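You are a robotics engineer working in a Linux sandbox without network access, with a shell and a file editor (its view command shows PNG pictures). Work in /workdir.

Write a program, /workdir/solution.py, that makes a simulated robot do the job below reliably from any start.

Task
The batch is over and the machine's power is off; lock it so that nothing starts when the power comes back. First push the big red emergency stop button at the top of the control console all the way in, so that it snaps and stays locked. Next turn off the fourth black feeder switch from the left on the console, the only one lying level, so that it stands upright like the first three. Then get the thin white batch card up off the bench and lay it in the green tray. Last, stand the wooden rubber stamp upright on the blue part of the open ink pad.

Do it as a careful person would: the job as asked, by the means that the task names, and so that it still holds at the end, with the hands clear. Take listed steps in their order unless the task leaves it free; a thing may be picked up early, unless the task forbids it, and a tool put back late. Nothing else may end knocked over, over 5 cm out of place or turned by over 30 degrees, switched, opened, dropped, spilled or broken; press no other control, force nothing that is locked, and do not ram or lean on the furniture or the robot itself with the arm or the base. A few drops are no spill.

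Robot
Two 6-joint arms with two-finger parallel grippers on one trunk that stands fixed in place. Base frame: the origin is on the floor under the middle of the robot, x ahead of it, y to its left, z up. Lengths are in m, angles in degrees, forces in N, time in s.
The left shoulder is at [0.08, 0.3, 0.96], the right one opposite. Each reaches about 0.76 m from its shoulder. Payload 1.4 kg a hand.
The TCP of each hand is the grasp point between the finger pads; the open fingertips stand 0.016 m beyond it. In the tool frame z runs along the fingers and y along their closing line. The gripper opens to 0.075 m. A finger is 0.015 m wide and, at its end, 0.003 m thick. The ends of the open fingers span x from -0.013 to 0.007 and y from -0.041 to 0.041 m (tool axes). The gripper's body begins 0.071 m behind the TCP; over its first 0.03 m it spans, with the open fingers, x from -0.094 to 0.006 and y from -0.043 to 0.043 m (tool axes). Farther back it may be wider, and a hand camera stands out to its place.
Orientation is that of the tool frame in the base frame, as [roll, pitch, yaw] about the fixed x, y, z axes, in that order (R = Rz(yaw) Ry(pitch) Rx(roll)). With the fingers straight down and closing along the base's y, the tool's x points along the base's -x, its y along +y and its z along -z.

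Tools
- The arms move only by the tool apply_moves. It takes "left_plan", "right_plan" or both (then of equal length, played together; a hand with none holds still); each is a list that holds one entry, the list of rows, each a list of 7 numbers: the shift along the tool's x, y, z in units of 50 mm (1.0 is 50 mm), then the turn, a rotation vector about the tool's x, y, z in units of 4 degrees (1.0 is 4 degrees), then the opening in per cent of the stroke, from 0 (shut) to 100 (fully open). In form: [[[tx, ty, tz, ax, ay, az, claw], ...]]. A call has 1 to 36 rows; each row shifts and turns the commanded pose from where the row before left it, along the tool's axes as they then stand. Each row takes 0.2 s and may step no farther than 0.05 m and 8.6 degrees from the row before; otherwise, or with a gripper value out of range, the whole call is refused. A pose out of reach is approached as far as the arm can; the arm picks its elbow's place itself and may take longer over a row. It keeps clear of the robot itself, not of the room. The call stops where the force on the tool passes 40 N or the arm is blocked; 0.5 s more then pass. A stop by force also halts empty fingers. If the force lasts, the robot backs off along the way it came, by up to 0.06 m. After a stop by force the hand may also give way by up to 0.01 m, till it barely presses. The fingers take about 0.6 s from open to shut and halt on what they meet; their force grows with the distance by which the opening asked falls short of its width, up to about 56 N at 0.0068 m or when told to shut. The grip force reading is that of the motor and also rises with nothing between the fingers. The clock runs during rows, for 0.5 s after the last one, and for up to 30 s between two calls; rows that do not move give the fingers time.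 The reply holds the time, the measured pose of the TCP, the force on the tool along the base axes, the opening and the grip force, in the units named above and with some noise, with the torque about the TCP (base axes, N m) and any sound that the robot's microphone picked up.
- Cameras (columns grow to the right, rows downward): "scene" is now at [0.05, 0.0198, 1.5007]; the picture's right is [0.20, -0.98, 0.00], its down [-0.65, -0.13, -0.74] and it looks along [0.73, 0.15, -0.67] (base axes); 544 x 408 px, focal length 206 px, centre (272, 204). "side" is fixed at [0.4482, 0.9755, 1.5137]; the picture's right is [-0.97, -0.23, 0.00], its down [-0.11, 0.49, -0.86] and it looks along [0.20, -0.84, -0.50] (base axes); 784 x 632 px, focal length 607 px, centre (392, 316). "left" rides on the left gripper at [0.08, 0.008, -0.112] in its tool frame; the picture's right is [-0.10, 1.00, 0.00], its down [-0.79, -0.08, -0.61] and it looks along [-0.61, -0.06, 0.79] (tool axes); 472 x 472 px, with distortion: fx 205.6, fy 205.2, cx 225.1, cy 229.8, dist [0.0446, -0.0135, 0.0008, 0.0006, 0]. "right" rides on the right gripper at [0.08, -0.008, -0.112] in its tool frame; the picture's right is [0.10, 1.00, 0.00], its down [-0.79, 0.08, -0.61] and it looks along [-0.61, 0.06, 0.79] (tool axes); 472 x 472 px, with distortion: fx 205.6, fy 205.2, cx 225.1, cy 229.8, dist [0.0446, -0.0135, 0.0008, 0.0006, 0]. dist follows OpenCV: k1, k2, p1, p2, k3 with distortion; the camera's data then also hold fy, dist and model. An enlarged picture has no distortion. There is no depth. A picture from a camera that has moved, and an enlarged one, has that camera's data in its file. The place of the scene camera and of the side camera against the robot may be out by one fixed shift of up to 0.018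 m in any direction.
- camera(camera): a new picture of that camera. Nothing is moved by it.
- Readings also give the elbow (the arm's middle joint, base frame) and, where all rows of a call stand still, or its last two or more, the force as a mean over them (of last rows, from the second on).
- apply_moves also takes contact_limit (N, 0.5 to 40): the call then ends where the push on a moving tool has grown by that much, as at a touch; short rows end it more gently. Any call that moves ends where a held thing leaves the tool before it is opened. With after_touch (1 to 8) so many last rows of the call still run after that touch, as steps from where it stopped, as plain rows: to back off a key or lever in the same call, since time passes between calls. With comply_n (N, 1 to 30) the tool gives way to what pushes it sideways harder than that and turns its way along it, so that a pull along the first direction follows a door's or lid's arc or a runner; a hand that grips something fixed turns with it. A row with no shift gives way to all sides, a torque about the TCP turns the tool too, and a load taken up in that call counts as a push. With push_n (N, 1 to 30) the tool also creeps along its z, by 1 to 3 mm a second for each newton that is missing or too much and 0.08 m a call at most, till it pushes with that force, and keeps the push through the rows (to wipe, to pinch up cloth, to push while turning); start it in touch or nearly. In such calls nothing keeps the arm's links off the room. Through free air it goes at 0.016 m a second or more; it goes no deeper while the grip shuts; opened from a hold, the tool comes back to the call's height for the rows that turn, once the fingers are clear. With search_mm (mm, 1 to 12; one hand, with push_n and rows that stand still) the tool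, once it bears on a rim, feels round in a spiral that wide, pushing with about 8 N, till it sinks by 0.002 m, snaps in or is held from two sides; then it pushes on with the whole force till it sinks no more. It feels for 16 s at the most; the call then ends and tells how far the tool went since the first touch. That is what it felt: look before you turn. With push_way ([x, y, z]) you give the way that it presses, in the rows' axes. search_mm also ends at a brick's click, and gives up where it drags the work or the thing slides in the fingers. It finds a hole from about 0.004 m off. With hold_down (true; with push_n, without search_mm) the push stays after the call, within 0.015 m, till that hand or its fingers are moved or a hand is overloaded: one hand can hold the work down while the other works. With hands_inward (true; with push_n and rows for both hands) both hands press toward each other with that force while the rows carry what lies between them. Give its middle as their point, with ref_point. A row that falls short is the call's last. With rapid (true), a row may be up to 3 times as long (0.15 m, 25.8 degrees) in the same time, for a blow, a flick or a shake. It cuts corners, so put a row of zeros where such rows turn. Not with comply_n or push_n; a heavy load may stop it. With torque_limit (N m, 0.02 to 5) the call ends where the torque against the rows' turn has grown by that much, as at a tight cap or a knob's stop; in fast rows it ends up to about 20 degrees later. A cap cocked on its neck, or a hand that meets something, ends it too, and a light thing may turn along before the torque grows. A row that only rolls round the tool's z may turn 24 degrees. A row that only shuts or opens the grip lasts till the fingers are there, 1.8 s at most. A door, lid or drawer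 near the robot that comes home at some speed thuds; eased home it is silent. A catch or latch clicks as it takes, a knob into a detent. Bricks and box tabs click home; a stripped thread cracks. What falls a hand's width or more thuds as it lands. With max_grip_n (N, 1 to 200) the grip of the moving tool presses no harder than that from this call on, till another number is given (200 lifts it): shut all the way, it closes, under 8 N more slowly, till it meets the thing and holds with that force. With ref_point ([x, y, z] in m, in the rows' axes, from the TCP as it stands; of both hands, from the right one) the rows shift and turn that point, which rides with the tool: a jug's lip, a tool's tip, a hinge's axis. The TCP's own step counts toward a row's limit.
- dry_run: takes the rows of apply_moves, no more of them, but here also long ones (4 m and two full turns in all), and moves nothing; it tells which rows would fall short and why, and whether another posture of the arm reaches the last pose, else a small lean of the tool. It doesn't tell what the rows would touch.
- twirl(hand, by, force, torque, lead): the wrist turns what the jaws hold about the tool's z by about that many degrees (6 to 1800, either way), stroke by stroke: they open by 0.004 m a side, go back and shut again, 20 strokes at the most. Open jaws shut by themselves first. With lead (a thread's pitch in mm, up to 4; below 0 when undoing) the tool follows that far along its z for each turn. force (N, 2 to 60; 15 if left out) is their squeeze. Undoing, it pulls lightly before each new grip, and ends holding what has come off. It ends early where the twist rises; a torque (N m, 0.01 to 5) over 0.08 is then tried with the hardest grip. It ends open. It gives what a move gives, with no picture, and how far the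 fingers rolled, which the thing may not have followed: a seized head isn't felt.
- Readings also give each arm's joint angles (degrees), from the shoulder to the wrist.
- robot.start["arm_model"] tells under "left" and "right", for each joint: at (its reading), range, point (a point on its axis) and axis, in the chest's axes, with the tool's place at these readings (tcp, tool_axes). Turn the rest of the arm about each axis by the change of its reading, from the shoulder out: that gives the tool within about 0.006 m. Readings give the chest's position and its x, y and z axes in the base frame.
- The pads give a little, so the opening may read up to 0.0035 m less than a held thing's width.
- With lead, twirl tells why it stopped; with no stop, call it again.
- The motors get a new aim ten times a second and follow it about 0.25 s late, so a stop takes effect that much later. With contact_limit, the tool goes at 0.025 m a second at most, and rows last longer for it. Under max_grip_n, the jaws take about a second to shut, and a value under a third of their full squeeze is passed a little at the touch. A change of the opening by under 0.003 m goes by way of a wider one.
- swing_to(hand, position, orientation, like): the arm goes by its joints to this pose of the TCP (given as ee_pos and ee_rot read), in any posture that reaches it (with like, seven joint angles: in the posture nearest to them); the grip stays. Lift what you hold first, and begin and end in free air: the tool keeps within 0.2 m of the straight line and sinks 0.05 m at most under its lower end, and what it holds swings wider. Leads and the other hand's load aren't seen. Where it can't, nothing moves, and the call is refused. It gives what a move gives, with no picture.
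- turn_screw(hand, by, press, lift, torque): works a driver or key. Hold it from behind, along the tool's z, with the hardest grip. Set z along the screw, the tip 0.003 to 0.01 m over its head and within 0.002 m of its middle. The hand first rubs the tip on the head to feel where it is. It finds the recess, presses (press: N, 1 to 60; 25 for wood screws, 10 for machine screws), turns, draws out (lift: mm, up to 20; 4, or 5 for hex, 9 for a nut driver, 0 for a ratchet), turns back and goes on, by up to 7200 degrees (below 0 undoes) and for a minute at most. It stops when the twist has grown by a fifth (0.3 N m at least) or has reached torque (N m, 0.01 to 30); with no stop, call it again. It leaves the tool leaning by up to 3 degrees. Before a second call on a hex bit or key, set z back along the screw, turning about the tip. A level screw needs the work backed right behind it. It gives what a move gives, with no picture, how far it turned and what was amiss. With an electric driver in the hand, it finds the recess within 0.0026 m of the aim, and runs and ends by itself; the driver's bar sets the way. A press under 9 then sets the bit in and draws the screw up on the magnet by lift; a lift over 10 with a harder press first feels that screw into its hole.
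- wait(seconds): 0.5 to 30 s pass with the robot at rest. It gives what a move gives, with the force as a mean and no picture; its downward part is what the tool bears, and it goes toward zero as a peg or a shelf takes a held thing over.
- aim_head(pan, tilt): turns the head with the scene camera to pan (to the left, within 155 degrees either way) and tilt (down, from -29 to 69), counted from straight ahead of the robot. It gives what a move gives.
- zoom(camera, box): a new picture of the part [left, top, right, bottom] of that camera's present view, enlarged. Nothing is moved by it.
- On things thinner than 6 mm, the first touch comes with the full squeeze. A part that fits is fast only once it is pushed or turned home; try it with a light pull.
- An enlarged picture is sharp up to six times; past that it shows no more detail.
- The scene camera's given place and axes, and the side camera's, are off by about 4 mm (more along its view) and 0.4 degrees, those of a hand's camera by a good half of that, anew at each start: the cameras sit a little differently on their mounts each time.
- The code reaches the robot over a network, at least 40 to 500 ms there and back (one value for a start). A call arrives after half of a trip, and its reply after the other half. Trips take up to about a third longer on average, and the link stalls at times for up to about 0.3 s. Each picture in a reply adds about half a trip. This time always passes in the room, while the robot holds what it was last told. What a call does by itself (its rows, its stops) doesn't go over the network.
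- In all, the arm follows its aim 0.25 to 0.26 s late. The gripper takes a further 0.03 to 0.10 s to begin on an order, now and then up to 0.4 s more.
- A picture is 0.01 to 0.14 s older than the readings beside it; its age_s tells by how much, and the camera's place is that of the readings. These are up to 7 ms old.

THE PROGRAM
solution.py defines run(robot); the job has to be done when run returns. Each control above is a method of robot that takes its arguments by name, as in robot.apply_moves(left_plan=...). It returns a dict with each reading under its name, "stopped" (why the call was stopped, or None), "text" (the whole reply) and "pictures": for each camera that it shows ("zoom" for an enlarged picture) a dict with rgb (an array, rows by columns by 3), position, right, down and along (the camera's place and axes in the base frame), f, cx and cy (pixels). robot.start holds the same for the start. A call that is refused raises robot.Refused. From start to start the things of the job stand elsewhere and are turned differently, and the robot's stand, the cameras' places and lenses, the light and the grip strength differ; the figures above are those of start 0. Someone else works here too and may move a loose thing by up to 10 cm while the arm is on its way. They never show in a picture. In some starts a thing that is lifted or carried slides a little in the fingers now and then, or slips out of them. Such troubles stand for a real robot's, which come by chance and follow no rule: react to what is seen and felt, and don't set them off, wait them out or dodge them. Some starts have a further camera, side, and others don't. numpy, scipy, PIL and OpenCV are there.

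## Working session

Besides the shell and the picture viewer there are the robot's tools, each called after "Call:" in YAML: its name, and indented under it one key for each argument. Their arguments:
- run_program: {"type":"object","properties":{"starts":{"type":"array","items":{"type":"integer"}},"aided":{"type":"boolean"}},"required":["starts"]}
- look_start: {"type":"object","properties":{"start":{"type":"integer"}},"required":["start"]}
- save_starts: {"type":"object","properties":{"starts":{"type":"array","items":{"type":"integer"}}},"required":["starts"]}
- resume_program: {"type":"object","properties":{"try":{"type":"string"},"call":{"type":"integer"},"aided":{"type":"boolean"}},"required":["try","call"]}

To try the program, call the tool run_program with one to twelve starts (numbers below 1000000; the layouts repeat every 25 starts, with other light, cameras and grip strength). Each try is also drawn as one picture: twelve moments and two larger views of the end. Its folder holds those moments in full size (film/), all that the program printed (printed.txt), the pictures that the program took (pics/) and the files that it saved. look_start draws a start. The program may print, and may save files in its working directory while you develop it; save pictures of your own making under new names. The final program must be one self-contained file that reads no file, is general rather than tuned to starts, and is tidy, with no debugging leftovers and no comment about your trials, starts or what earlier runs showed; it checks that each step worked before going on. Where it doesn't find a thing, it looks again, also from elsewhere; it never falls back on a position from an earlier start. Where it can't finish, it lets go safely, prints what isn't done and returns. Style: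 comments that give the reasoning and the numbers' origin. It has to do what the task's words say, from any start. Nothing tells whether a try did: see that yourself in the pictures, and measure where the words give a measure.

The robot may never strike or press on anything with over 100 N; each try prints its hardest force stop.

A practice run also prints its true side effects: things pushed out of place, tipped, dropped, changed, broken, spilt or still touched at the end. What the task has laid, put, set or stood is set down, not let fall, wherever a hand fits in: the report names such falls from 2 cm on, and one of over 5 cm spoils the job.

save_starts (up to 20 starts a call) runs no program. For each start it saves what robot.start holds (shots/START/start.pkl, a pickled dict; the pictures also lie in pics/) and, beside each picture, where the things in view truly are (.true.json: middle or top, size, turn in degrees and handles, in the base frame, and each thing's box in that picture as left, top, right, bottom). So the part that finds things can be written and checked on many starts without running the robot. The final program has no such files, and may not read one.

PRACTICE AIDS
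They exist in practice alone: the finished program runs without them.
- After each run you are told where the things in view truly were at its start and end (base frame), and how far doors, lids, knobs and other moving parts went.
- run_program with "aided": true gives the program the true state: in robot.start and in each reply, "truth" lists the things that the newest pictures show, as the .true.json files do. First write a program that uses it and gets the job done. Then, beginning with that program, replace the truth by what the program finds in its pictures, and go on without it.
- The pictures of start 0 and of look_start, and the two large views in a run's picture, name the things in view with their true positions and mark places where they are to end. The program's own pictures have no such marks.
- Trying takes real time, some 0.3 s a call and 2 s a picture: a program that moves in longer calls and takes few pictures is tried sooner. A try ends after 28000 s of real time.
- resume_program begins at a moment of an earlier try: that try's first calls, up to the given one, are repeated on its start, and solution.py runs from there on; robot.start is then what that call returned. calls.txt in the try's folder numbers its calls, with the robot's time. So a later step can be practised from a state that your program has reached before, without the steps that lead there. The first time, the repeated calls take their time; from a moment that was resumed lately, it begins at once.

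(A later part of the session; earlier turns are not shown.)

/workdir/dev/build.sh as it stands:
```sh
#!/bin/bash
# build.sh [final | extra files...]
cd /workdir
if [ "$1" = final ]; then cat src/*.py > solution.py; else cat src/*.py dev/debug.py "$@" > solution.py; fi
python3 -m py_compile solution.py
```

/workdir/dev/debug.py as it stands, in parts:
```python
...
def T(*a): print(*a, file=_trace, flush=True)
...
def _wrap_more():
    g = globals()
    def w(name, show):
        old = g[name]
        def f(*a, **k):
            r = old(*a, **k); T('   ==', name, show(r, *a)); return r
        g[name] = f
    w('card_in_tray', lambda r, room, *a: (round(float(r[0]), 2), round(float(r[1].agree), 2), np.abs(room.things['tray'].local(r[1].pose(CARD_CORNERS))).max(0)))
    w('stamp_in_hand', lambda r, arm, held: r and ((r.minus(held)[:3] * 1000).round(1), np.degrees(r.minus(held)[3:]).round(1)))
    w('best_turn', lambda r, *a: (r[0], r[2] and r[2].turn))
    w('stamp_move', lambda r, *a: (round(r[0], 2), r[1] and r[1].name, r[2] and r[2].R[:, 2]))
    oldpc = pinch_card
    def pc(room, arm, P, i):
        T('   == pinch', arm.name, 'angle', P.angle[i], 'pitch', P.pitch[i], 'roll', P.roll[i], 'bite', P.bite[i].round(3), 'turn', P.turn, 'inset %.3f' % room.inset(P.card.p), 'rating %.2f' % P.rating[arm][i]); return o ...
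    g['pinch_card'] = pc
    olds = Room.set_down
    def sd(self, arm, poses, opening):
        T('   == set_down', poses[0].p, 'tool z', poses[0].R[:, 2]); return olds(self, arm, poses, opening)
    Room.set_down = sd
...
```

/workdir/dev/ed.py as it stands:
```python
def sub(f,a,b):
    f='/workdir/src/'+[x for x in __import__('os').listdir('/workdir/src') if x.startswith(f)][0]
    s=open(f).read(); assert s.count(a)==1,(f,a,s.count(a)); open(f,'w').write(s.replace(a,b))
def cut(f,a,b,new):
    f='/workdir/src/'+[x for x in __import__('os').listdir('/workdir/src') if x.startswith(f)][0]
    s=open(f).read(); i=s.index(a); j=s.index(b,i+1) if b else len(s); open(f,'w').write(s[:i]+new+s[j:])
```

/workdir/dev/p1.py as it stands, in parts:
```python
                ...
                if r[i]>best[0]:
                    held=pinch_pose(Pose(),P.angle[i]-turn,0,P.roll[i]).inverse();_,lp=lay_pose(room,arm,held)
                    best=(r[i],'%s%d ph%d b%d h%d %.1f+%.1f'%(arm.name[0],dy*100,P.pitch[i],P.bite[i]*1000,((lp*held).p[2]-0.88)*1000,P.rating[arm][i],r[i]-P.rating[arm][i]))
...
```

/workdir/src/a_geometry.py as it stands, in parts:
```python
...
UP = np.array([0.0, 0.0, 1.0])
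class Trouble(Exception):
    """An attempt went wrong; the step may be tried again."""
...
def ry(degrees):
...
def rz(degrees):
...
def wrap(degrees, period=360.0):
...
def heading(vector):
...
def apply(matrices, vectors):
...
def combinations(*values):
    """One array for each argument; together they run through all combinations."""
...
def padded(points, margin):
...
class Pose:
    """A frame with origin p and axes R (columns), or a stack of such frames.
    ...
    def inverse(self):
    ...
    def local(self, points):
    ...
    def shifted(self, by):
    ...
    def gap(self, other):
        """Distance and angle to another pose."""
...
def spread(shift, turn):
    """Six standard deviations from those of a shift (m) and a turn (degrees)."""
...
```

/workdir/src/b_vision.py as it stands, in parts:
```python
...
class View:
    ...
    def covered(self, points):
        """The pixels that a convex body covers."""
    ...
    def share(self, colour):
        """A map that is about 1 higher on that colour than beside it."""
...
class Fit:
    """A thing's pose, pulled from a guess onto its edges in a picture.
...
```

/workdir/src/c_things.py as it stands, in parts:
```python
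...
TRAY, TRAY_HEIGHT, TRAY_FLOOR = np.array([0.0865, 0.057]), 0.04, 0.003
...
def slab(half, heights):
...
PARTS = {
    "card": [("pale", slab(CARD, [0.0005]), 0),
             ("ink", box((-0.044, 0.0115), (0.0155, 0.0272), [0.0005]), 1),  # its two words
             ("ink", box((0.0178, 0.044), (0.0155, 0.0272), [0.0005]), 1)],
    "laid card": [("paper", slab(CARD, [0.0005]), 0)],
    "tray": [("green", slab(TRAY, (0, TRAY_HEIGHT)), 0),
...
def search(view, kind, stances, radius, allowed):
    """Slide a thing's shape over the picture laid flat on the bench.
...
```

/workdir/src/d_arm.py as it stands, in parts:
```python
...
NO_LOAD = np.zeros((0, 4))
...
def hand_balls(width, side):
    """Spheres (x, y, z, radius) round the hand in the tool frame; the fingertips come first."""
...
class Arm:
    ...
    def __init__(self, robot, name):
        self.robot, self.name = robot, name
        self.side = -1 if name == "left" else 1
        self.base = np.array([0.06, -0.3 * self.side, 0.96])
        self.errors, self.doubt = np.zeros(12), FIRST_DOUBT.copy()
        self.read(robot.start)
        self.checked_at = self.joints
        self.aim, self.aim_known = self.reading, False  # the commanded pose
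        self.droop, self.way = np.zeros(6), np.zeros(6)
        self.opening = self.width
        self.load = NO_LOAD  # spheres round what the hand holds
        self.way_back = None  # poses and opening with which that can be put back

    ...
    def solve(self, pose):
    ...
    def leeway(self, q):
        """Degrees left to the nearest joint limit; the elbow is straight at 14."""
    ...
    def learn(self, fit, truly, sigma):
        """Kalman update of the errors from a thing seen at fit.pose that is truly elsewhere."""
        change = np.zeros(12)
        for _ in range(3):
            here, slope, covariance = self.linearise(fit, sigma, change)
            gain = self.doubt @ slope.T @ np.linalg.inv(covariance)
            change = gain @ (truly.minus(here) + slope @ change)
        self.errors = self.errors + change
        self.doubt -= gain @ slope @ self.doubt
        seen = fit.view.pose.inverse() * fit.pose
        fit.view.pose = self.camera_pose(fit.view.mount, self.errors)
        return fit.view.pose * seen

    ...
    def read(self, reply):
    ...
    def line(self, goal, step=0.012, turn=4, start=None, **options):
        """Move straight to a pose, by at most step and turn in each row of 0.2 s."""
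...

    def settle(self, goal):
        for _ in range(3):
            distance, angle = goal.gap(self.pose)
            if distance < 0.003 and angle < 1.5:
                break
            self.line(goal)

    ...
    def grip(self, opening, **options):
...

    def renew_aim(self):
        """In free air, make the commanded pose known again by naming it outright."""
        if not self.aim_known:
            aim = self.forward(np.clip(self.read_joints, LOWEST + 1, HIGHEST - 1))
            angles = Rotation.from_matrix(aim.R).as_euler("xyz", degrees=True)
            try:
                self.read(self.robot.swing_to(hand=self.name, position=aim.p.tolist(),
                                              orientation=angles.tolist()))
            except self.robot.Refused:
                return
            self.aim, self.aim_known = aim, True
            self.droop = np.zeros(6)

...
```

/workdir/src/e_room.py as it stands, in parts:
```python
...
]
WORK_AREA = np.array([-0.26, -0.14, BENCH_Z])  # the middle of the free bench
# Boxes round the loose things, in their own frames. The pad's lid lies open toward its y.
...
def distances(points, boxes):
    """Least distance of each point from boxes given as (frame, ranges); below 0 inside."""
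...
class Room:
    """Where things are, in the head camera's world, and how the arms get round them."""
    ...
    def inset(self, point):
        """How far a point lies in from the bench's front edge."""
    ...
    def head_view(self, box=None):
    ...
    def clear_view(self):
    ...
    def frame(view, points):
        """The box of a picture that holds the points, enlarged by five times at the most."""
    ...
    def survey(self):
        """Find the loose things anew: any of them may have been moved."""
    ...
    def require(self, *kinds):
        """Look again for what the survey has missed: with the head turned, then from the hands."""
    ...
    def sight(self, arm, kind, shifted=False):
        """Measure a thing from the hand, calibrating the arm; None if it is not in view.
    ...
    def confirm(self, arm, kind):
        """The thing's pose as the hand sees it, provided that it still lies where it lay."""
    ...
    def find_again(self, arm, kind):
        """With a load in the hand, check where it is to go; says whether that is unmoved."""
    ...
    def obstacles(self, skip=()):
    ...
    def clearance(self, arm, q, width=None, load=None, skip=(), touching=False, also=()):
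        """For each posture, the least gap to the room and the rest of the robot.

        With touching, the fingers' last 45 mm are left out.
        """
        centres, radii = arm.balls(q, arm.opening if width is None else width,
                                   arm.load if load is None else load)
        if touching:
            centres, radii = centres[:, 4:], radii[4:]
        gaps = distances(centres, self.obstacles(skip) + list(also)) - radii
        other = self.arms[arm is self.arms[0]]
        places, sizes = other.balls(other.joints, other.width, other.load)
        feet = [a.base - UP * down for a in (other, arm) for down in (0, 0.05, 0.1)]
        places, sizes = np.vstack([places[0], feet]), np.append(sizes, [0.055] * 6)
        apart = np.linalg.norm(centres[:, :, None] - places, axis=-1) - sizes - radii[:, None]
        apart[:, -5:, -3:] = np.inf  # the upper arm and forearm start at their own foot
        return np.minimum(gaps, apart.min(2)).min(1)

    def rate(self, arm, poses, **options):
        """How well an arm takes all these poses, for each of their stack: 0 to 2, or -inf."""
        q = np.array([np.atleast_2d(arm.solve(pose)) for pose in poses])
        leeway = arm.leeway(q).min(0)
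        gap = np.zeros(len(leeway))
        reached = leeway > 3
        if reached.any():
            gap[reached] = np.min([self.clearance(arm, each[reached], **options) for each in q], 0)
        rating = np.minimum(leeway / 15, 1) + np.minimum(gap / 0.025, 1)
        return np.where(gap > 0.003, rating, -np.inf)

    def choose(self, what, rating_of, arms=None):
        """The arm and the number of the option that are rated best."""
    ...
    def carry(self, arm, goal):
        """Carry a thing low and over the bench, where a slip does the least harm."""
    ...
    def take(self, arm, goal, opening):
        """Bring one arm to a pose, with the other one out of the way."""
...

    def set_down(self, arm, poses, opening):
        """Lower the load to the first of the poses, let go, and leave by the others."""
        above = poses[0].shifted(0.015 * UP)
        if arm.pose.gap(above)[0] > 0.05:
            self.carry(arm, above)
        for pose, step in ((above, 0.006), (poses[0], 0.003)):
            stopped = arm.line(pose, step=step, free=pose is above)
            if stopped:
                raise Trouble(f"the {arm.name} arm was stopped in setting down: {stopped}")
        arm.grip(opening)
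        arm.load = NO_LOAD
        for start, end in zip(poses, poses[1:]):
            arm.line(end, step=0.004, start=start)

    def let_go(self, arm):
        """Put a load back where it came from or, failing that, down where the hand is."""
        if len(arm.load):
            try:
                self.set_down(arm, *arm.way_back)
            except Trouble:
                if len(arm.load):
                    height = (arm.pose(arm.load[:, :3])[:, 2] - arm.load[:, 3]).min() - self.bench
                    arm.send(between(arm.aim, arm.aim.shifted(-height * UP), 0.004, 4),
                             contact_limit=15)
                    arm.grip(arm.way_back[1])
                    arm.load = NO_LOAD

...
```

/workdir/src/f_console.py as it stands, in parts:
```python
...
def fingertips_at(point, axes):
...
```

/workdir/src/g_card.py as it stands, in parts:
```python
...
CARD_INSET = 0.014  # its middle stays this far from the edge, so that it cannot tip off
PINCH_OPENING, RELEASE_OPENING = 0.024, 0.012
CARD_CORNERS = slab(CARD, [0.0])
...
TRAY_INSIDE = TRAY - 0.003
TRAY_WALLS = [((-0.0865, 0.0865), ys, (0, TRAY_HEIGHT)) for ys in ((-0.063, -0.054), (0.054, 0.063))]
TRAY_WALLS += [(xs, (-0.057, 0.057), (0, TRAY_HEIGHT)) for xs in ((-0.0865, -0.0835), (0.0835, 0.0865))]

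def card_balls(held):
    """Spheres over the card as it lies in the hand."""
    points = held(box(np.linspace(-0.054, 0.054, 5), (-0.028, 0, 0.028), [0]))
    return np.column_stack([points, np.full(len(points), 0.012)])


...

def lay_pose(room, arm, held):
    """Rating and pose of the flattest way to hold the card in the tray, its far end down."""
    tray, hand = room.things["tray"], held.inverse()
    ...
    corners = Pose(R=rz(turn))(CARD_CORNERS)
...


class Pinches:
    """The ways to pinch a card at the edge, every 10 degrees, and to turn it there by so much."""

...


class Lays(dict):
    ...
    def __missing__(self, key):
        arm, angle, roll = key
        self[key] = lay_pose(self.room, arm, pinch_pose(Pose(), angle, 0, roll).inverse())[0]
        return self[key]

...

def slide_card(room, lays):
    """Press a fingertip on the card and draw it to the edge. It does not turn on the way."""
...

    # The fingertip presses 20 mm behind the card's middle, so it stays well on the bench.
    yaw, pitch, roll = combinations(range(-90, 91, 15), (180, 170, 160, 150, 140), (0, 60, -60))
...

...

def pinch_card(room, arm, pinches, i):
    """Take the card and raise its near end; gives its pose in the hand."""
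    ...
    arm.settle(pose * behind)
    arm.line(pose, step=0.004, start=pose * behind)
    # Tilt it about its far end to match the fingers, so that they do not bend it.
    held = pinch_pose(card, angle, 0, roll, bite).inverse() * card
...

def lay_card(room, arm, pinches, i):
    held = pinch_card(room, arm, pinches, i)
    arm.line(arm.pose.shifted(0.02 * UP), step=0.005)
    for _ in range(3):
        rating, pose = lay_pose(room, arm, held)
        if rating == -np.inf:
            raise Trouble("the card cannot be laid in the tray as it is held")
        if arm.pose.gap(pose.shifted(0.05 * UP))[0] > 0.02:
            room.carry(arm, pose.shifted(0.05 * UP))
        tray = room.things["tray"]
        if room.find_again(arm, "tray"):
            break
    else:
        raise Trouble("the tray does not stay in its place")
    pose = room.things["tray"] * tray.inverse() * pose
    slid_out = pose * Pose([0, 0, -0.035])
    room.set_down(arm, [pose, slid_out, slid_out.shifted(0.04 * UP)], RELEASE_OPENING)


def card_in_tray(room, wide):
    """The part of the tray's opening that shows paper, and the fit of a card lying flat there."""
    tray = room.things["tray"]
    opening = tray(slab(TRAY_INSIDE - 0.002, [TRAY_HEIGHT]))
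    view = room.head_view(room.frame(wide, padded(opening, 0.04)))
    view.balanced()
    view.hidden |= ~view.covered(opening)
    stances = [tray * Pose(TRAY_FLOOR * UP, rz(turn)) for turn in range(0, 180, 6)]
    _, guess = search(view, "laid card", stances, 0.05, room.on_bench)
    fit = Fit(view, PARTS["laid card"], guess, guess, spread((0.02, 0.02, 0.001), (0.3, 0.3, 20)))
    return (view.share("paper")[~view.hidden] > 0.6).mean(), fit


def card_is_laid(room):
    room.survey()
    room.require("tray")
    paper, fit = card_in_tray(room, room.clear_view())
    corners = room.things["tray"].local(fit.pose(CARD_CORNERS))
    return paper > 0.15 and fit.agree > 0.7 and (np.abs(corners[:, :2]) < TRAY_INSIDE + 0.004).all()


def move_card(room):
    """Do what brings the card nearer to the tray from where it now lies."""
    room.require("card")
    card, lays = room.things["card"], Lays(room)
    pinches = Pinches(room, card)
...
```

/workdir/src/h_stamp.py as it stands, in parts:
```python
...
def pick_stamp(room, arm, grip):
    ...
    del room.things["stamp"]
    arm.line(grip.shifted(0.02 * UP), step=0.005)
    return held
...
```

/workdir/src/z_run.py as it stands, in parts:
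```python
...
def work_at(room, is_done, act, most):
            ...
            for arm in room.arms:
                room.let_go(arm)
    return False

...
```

View /workdir/pics/m.png

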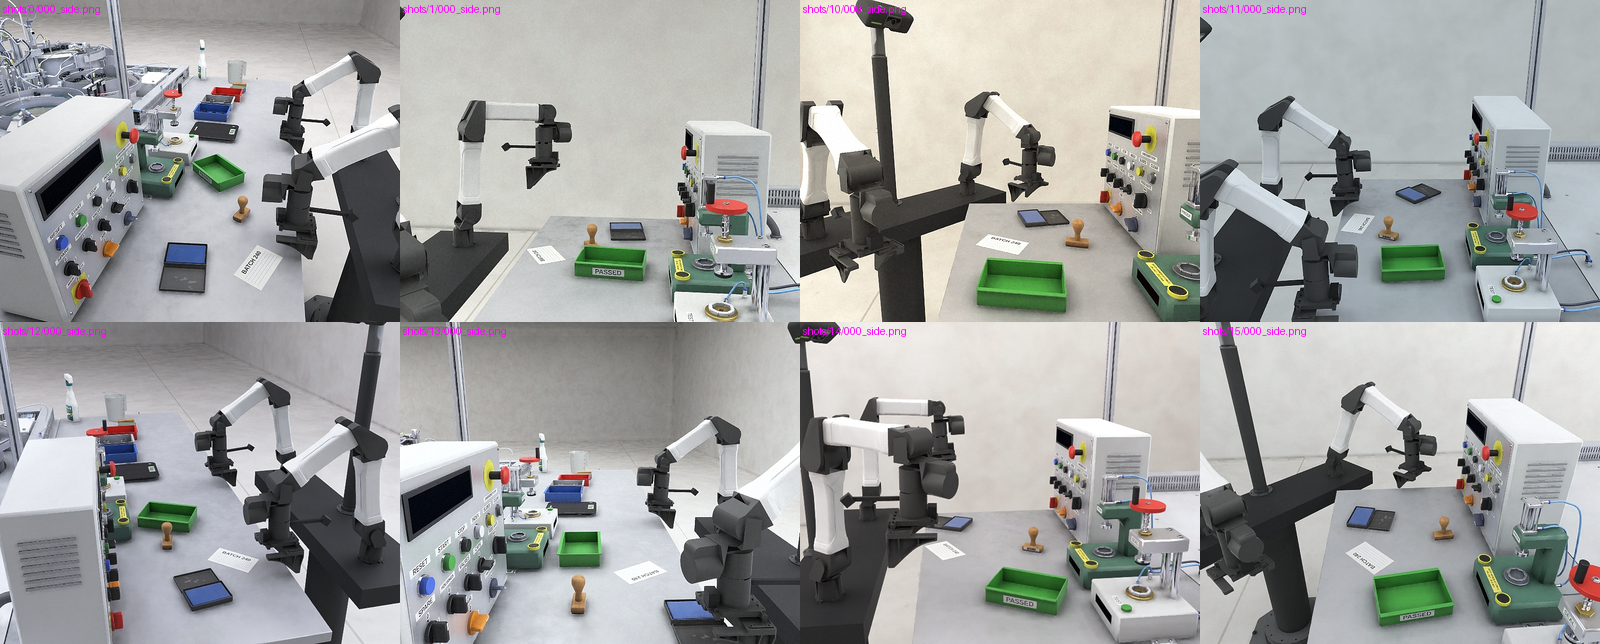

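```bash
cd /workdir; cat > /tmp/e5.py <<'EOF'
exec(open('dev/ed.py').read())
sub('e_', '''WORK_AREA = ''', '''# The robot's own crossbeam and mast (base frame), as far out as dry_run keeps the arms off them.
TRUNK = [(Pose(), ((-0.08, 0.18), (-0.46, 0.46), (0.7, 0.86))),
         (Pose(), ((-0.09, -0.008), (-0.04, 0.04), (0.7, 1.6)))]
WORK_AREA = ''')
cut('e_', '''        centres, radii = arm.balls(q, arm.opening if''', '''        other = self.arms[arm is''', '''        hand = arm.opening if width is None else width, arm.load if load is None else load
        centres, radii = arm.balls(q, *hand)
        gaps = distances(centres, self.obstacles(skip) + list(also)) - radii
        if touching:
            gaps[:, :4] = np.inf
        as_read = arm.balls(q - arm.errors[:6], *hand)[0] - arm.errors[6:9]
        gaps = np.minimum(gaps, distances(as_read, TRUNK) - radii)
''')
sub('e_', '''        return np.where(gap > 0.003, rating, -np.inf)
''', '''        for posture in arm.tried:  # a second attempt had better differ from the first
            rating -= 0.5 * (np.abs(q - posture).max(-1) < 10).any(0)
        return np.where(gap > 0.003, rating, -np.inf)
''')
sub('d_', '''        self.way_back = None''', '''        self.tried = []  # postures of earlier attempts
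        self.way_back = None''')
sub('z_', '''                room.let_go(arm)
''', '''                arm.tried.append(arm.joints)
                room.let_go(arm)
''')
sub('d_', '''        for _ in range(3):
            distance, angle = goal.gap(self.pose)
            if distance < 0.003 and angle < 1.5:
                break
            self.line(goal)
''', '''        """Correct what friction has left of a move."""
        for _ in range(3):
            distance, angle = goal.gap(self.pose)
            if distance < 0.003 and angle < 1.5:
                return
            self.line(goal)
        self.expect(goal)

    def expect(self, goal):
        if goal.gap(self.pose)[0] > 0.01:
            raise Trouble(f"the {self.name} hand did not get where it was sent")
''')
cut('e_', '    def set_down(', '    def let_go(', '''    def set_down(self, arm, poses, opening):
        """Lower the load to the first of the poses, let go, and leave by the others."""
        above = poses[0].shifted(0.015 * UP)
        if arm.pose.gap(above)[0] > 0.05:
            self.carry(arm, above)
        arm.move(above, step=0.006)
        arm.move(poses[0], step=0.003, free=False)
        arm.release(poses, opening)

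''')
sub('d_', '''    def settle(self''', '''    def move(self, goal, **options):
        """A line on which nothing should stop the hand."""
        stopped = self.line(goal, **options)
        if stopped:
            raise Trouble(f"the {self.name} arm was stopped: {stopped}")

    def settle(self''')
sub('d_', '''    def renew_aim(self''', '''    def release(self, poses, opening):
        """Let go at the first of the poses and leave by the others."""
        self.grip(opening)
        self.load = NO_LOAD
        for start, end in zip(poses, poses[1:]):
            self.line(end, step=0.004, start=start)

    def renew_aim(self''')

cut('g_', 'def lay_pose(', 'class Pinches', '''def lay_way(room, arm, held):
    """The flattest way to put the card in the tray, far end down: rating, pose above, pose."""
    tray, hand = room.things["tray"], held.inverse()
    turn, skew, tilt, along, across = combinations(
        (0, 180, 6, -6, 174, 186), range(-45, 46, 15), range(15, 71, 5), (-1, 0, 1), (-1, 0, 1))
    # Lying flat it keeps 9 mm from the walls; it is tilted up about its far corner or side.
    corners = Pose(R=rz(turn))(CARD_CORNERS)
    shift = np.column_stack([along, across, 0 * turn]) * np.append(
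        TRAY_INSIDE - 0.009 - corners.max(1)[:, :2], np.zeros((len(turn), 1)), 1)
    downhill = rz(turn + heading(hand.R[:, 2]) + skew)
    foot = corners[np.arange(len(turn)), apply(corners, downhill[..., 0]).argmax(1)]
    tilting = downhill @ ry(tilt) @ np.swapaxes(downhill, 1, 2)
    cards = Pose(shift + TRAY_FLOOR * UP + foot - apply(tilting, foot), tilting @ rz(turn))
    inside = (np.abs(cards(CARD_CORNERS)[..., :2]) < TRAY_INSIDE - 0.008).all((1, 2))
    possible = inside & (arm.leeway(arm.solve(tray * cards * hand)) > 3)
    cards, shift = cards[possible], shift[possible]
    balls = hand_balls(RELEASE_OPENING, arm.side)
    gaps = (distances((cards * hand)(balls[:, :3]), tray_walls(Pose())) - balls[:, 3]).min(1)
    merit = (100 * np.minimum(gaps, 0.008) - 80 * cards.p[:, 2]
             - 10 * np.linalg.norm(shift, axis=1) - 100 * (gaps < 0.001))
    best = np.argsort(-merit)[:60]
    best = best[merit[best] > -50]
    if not len(best):
        return -np.inf, None, None
    # It comes in on a slant, so that it is in the middle of the tray as it passes the rim.
    poses = tray * cards[best] * hand
    above = tray * cards[best].shifted(0.055 * UP - 1.8 * shift[best]) * hand
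    ratings = merit[best] + room.rate(arm, [poses, above], skip=["tray"], width=RELEASE_OPENING,
                                      load=NO_LOAD, touching=True)
    return ratings.max(), above[ratings.argmax()], poses[ratings.argmax()]


''')
cut('g_', 'TRAY_WALLS = [', 'def card_balls', '''

def tray_walls(tray):
    walls = [((-0.0865, 0.0865), (y - 0.0045, y + 0.0045)) for y in (-0.0585, 0.0585)]
    walls += [((x - 0.0015, x + 0.0015), (-0.057, 0.057)) for x in (-0.085, 0.085)]
    return [(tray, (*wall, (0, TRAY_HEIGHT))) for wall in walls]


''')
sub('g_', 'lay_pose(self.room', 'lay_way(self.room')
cut('g_', '    # The fingertip presses 20 mm', 'def pinch_card', '''    behind = 0.02 * inward  # pressing behind the card's middle, the tip stays on the bench
    arm, axes = bring_fingertip(room, card.p + behind, place + behind)
    card = room.confirm(arm, "card")
    arm.line(fingertips_at(card.p + behind + 0.025 * UP, axes))
    card = room.confirm(arm, "card")
    for _ in range(4):
        draw(arm, axes, card.p + behind, place + behind)
        card, _ = room.sight(arm, "card", shifted=True)
        if card is None or room.inset(card.p) < CARD_INSET + 0.003:
            return
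        place = card.p + (CARD_INSET - room.inset(card.p)) * inward


''')
sub('g_', 'def slide_card(', '''def bring_fingertip(room, start, end, **options):
    """Bring a shut hand over a point from which it can draw its tip to another: arm and axes."""
    yaw, pitch, roll = combinations(range(-90, 91, 15), (180, 170, 160, 150, 140), (0, 60, -60))
    axes = room.console.R @ rz(yaw) @ ry(pitch) @ rz(roll)
    stations = [fingertips_at(point + height * UP, axes) for point, height in
                ((start, 0.07), (start, -0.005), ((start + end) / 2, 0), (end, -0.005), (end, 0.04))]
    merit = -(180 - pitch) / 60 - np.abs(yaw) / 300 - np.abs(roll) / 200
    arm, i = room.choose("the card", lambda arm: merit + room.rate(arm, stations, width=0,
                                                                   touching=True, **options))
    room.take(arm, stations[0][i], 0.0)
    return arm, axes[i]


def draw(arm, axes, start, end):
    """Press the fingertips down at one point, draw them to another, and lift them."""
    # The arm is a spring: aiming 12 mm too low presses with about 7 N, and the hand then
    # trails by some 18 mm. Drawn faster than 15 mm a second, it slips on the card.
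    aim, goal = (fingertips_at(point - 0.012 * UP, axes) for point in (start, end))
    way = (end - start) / np.linalg.norm(end - start)
    arm.line(aim.shifted(0.027 * UP))
    arm.line(aim, step=0.005, free=False)
    for _ in range(3):
        rest = (goal.p - arm.pose.p) * [1, 1, 0]
        if rest @ way < 0.002 or (aim.p + rest - goal.p) @ way > 0.04:
            break
        arm.line(aim.shifted(rest), step=0.003, start=aim, free=False)
        aim = aim.shifted(rest)
    arm.line(arm.pose.shifted(0.03 * UP), step=0.008, start=aim)


def slide_card(''')
sub('g_', '''    arm.line(pose, step=0.004, start=pose * behind)
''', '''    arm.move(pose, step=0.004, start=pose * behind)
    arm.expect(pose)
''')
cut('g_', 'def lay_card(', 'def move_card', '''def lay_card(room, arm, pinches, i):
    held = pinch_card(room, arm, pinches, i)
    arm.tried.append(arm.joints)
    arm.move(arm.pose.shifted(0.02 * UP), step=0.005)
    for _ in range(3):
        tray = room.things["tray"]
        rating, above, pose = lay_way(room, arm, held)
        if rating == -np.inf:
            raise Trouble("the card cannot be laid in the tray as it is held")
        room.carry(arm, above)
        if room.find_again(arm, "tray"):
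            break
    else:
        raise Trouble("the tray does not stay in its place")
    above, pose = (room.things["tray"] * tray.inverse() * each for each in (above, pose))
    # If the card has slid in the fingers it may come down on the rim; then try beside that.
    for back, aside in ((0, 0), (0.015, 0), (0.008, 0.014), (0.008, -0.014), (-0.012, 0), (0.01, 0)):
        offset = rz(heading(pose.R[:, 2])) @ [-back, aside, 0]
        arm.move(above.shifted(offset), step=0.008)
        arm.move(pose.shifted(offset), step=0.004, free=False)
        if arm.pose.p[2] < pose.p[2] + 0.014:
            break
    pose = pose.shifted(offset)
    slid_out = pose * Pose([0, 0, -0.035])
    arm.release([pose, slid_out, slid_out.shifted(0.04 * UP)], RELEASE_OPENING)


def tray_view(room):
    """An enlarged picture of what shows in the tray's opening, and where in it there is paper."""
    opening = room.things["tray"](slab(TRAY_INSIDE - 0.002, [TRAY_HEIGHT]))
    view = room.head_view(room.frame(room.clear_view(), padded(opening, 0.04)))
    paper = view.share("paper") > 0.6
    view.hidden |= ~view.covered(opening)
    paper &= ~view.hidden
    # The card fills half of the opening, less what the near wall hides.
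    return view, paper if paper.sum() > 0.15 * (~view.hidden).sum() else None


def card_is_laid(room):
    room.survey()
    room.require("tray")
    tray = room.things["tray"]
    view, paper = tray_view(room)
    if paper is None:
        return False
    stances = [tray * Pose(TRAY_FLOOR * UP, rz(turn)) for turn in range(0, 180, 6)]
    _, guess = search(view, "laid card", stances, 0.05, room.on_bench)
    fit = Fit(view, PARTS["laid card"], guess, guess, spread((0.02, 0.02, 0.001), (0.3, 0.3, 20)))
    corners = tray.local(fit.pose(CARD_CORNERS))[:, :2]
    return fit.agree > 0.7 and (np.abs(corners) < TRAY_INSIDE + 0.004).all()


def flatten_card(room, view, paper):
    """Draw a card that leans in the tray off the wall; it lies off the middle toward that."""
    tray = room.things["tray"]
    ray = view.ray(np.argwhere(paper).mean(0)[::-1])
    seen = view.pose.p + ray * (tray.p[2] + TRAY_HEIGHT / 2 - view.pose.p[2]) / ray[2]
    toward = (seen - tray.p) * [1, 1, 0]
    toward /= np.linalg.norm(toward)
    start, end = (tray.p + 0.009 * UP + along * toward for along in (0.01, -0.016))
    arm, axes = bring_fingertip(room, start, end, skip=["tray"], also=tray_walls(tray))
    shift = room.confirm(arm, "tray").p - tray.p
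    draw(arm, axes, start + shift, end + shift)
    arm.line(arm.pose.shifted(0.04 * UP))


''')
sub('g_', '''    room.require("card")
    card, lays''', '''    view, paper = tray_view(room)
    if paper is not None:
        return flatten_card(room, view, paper)
    room.require("card")
    card, lays''')
sub('h_', '''    arm.line(grip.shifted(0.02 * UP), step=0.005)''', '''    arm.tried.append(arm.joints)
    arm.move(grip.shifted(0.02 * UP), step=0.005)''')
s=open('dev/debug.py').read()
i=s.index("    w('card_in_tray'");j=s.index("    w('stamp_in_hand'")
s=s[:i]+"""    w('flatten_card', lambda r, *a: '')
    w('lay_way2', lambda r, *a: '') if 0 else None
    oldfa = Room.find_again
    def fa(self, arm, kind):
        r = oldfa(self, arm, kind)
        tr = {t['name'] + ('_top' if 'top' in t else ''): t for t in self.robot.camera(camera='scene').get('truth', []) + self.robot.camera(camera=arm.name).get('truth', [])} if 'truth' in self.robot.start else {}
        if kind == 'tray' and 'index card' in tr and 'passed tray' in tr:
            est = arm.pose(arm.load[:, :3].mean(0)); t = self.things['tray']; c = tr['index card']; ax = arm.pose.R @ (arm.load[-1, :3] - arm.load[2, :3])
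            err = (np.array(c['centre']) - tr['passed tray']['centre'] + [0, 0, 0.02]) - (est - t.p)
            T('   == card err (tool)', (err @ arm.pose.R * 1000).round(1), 'world', (err * 1000).round(1), 'yaw', round(wrap(c['yaw'] - heading(ax), 180)))
        return r
    Room.find_again = fa
"""+s[j:]
s=s.replace("    w('lay_way2', lambda r, *a: '') if 0 else None\n","")
s=s.replace("    oldpc = pinch_card\n","""    oldlw = lay_way
    def lw(room, arm, held):
        r = oldlw(room, arm, held)
        if len(arm.load) and r[1] is not None:
            c = room.things['tray'].inverse() * r[2] * held; T('   == lay %.2f' % r[0], 'card', (c.p * 1000).round(0), 'tilt %.0f' % np.degrees(np.arccos(abs(c.R[2, 2]))), 'goal', r[2].p)
        return r
    g['lay_way'] = lw
    oldpc = pinch_card
""")
open('dev/debug.py','w').write(s)
EOF
python3 /tmp/e5.py; sed -i 's/lay_pose/lay_way/g' dev/p1.py; cat dev/p1.py; dev/build.sh /dev/null
```

```text
exec(open('dev/env.py').read())
import time
for s in [int(a) for a in sys.argv[1:]] or range(25):
    room=fake_room(s);c=room.console;L=c.inverse()*room.things['card'];t0=time.time()
    lays=Lays(room);out=[]
    for turn in (0,-30,30,-60,60,90):
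        best=(-99,'X')
        for dy in (0,-0.05,0.05):
            P=Pinches(room,c*Pose([BENCH_FRONT+CARD_INSET,L.p[1]+dy,BENCH_Z],L.R))
            for arm in room.arms:
                r=lays.after(P,arm,turn);i=r.argmax()
                if r[i]>best[0]:
                    held=pinch_pose(Pose(),P.angle[i]-turn,0,P.roll[i]).inverse();_,lp=lay_way(room,arm,held)
                    best=(r[i],'%s%d ph%d b%d h%d %.1f+%.1f'%(arm.name[0],dy*100,P.pitch[i],P.bite[i]*1000,((lp*held).p[2]-0.88)*1000,P.rating[arm][i],r[i]-P.rating[arm][i]))
        out.append('%d: %s'%(turn,best[1]))
    print(s,'%.0fs'%(time.time()-t0),' | '.join(out))
```

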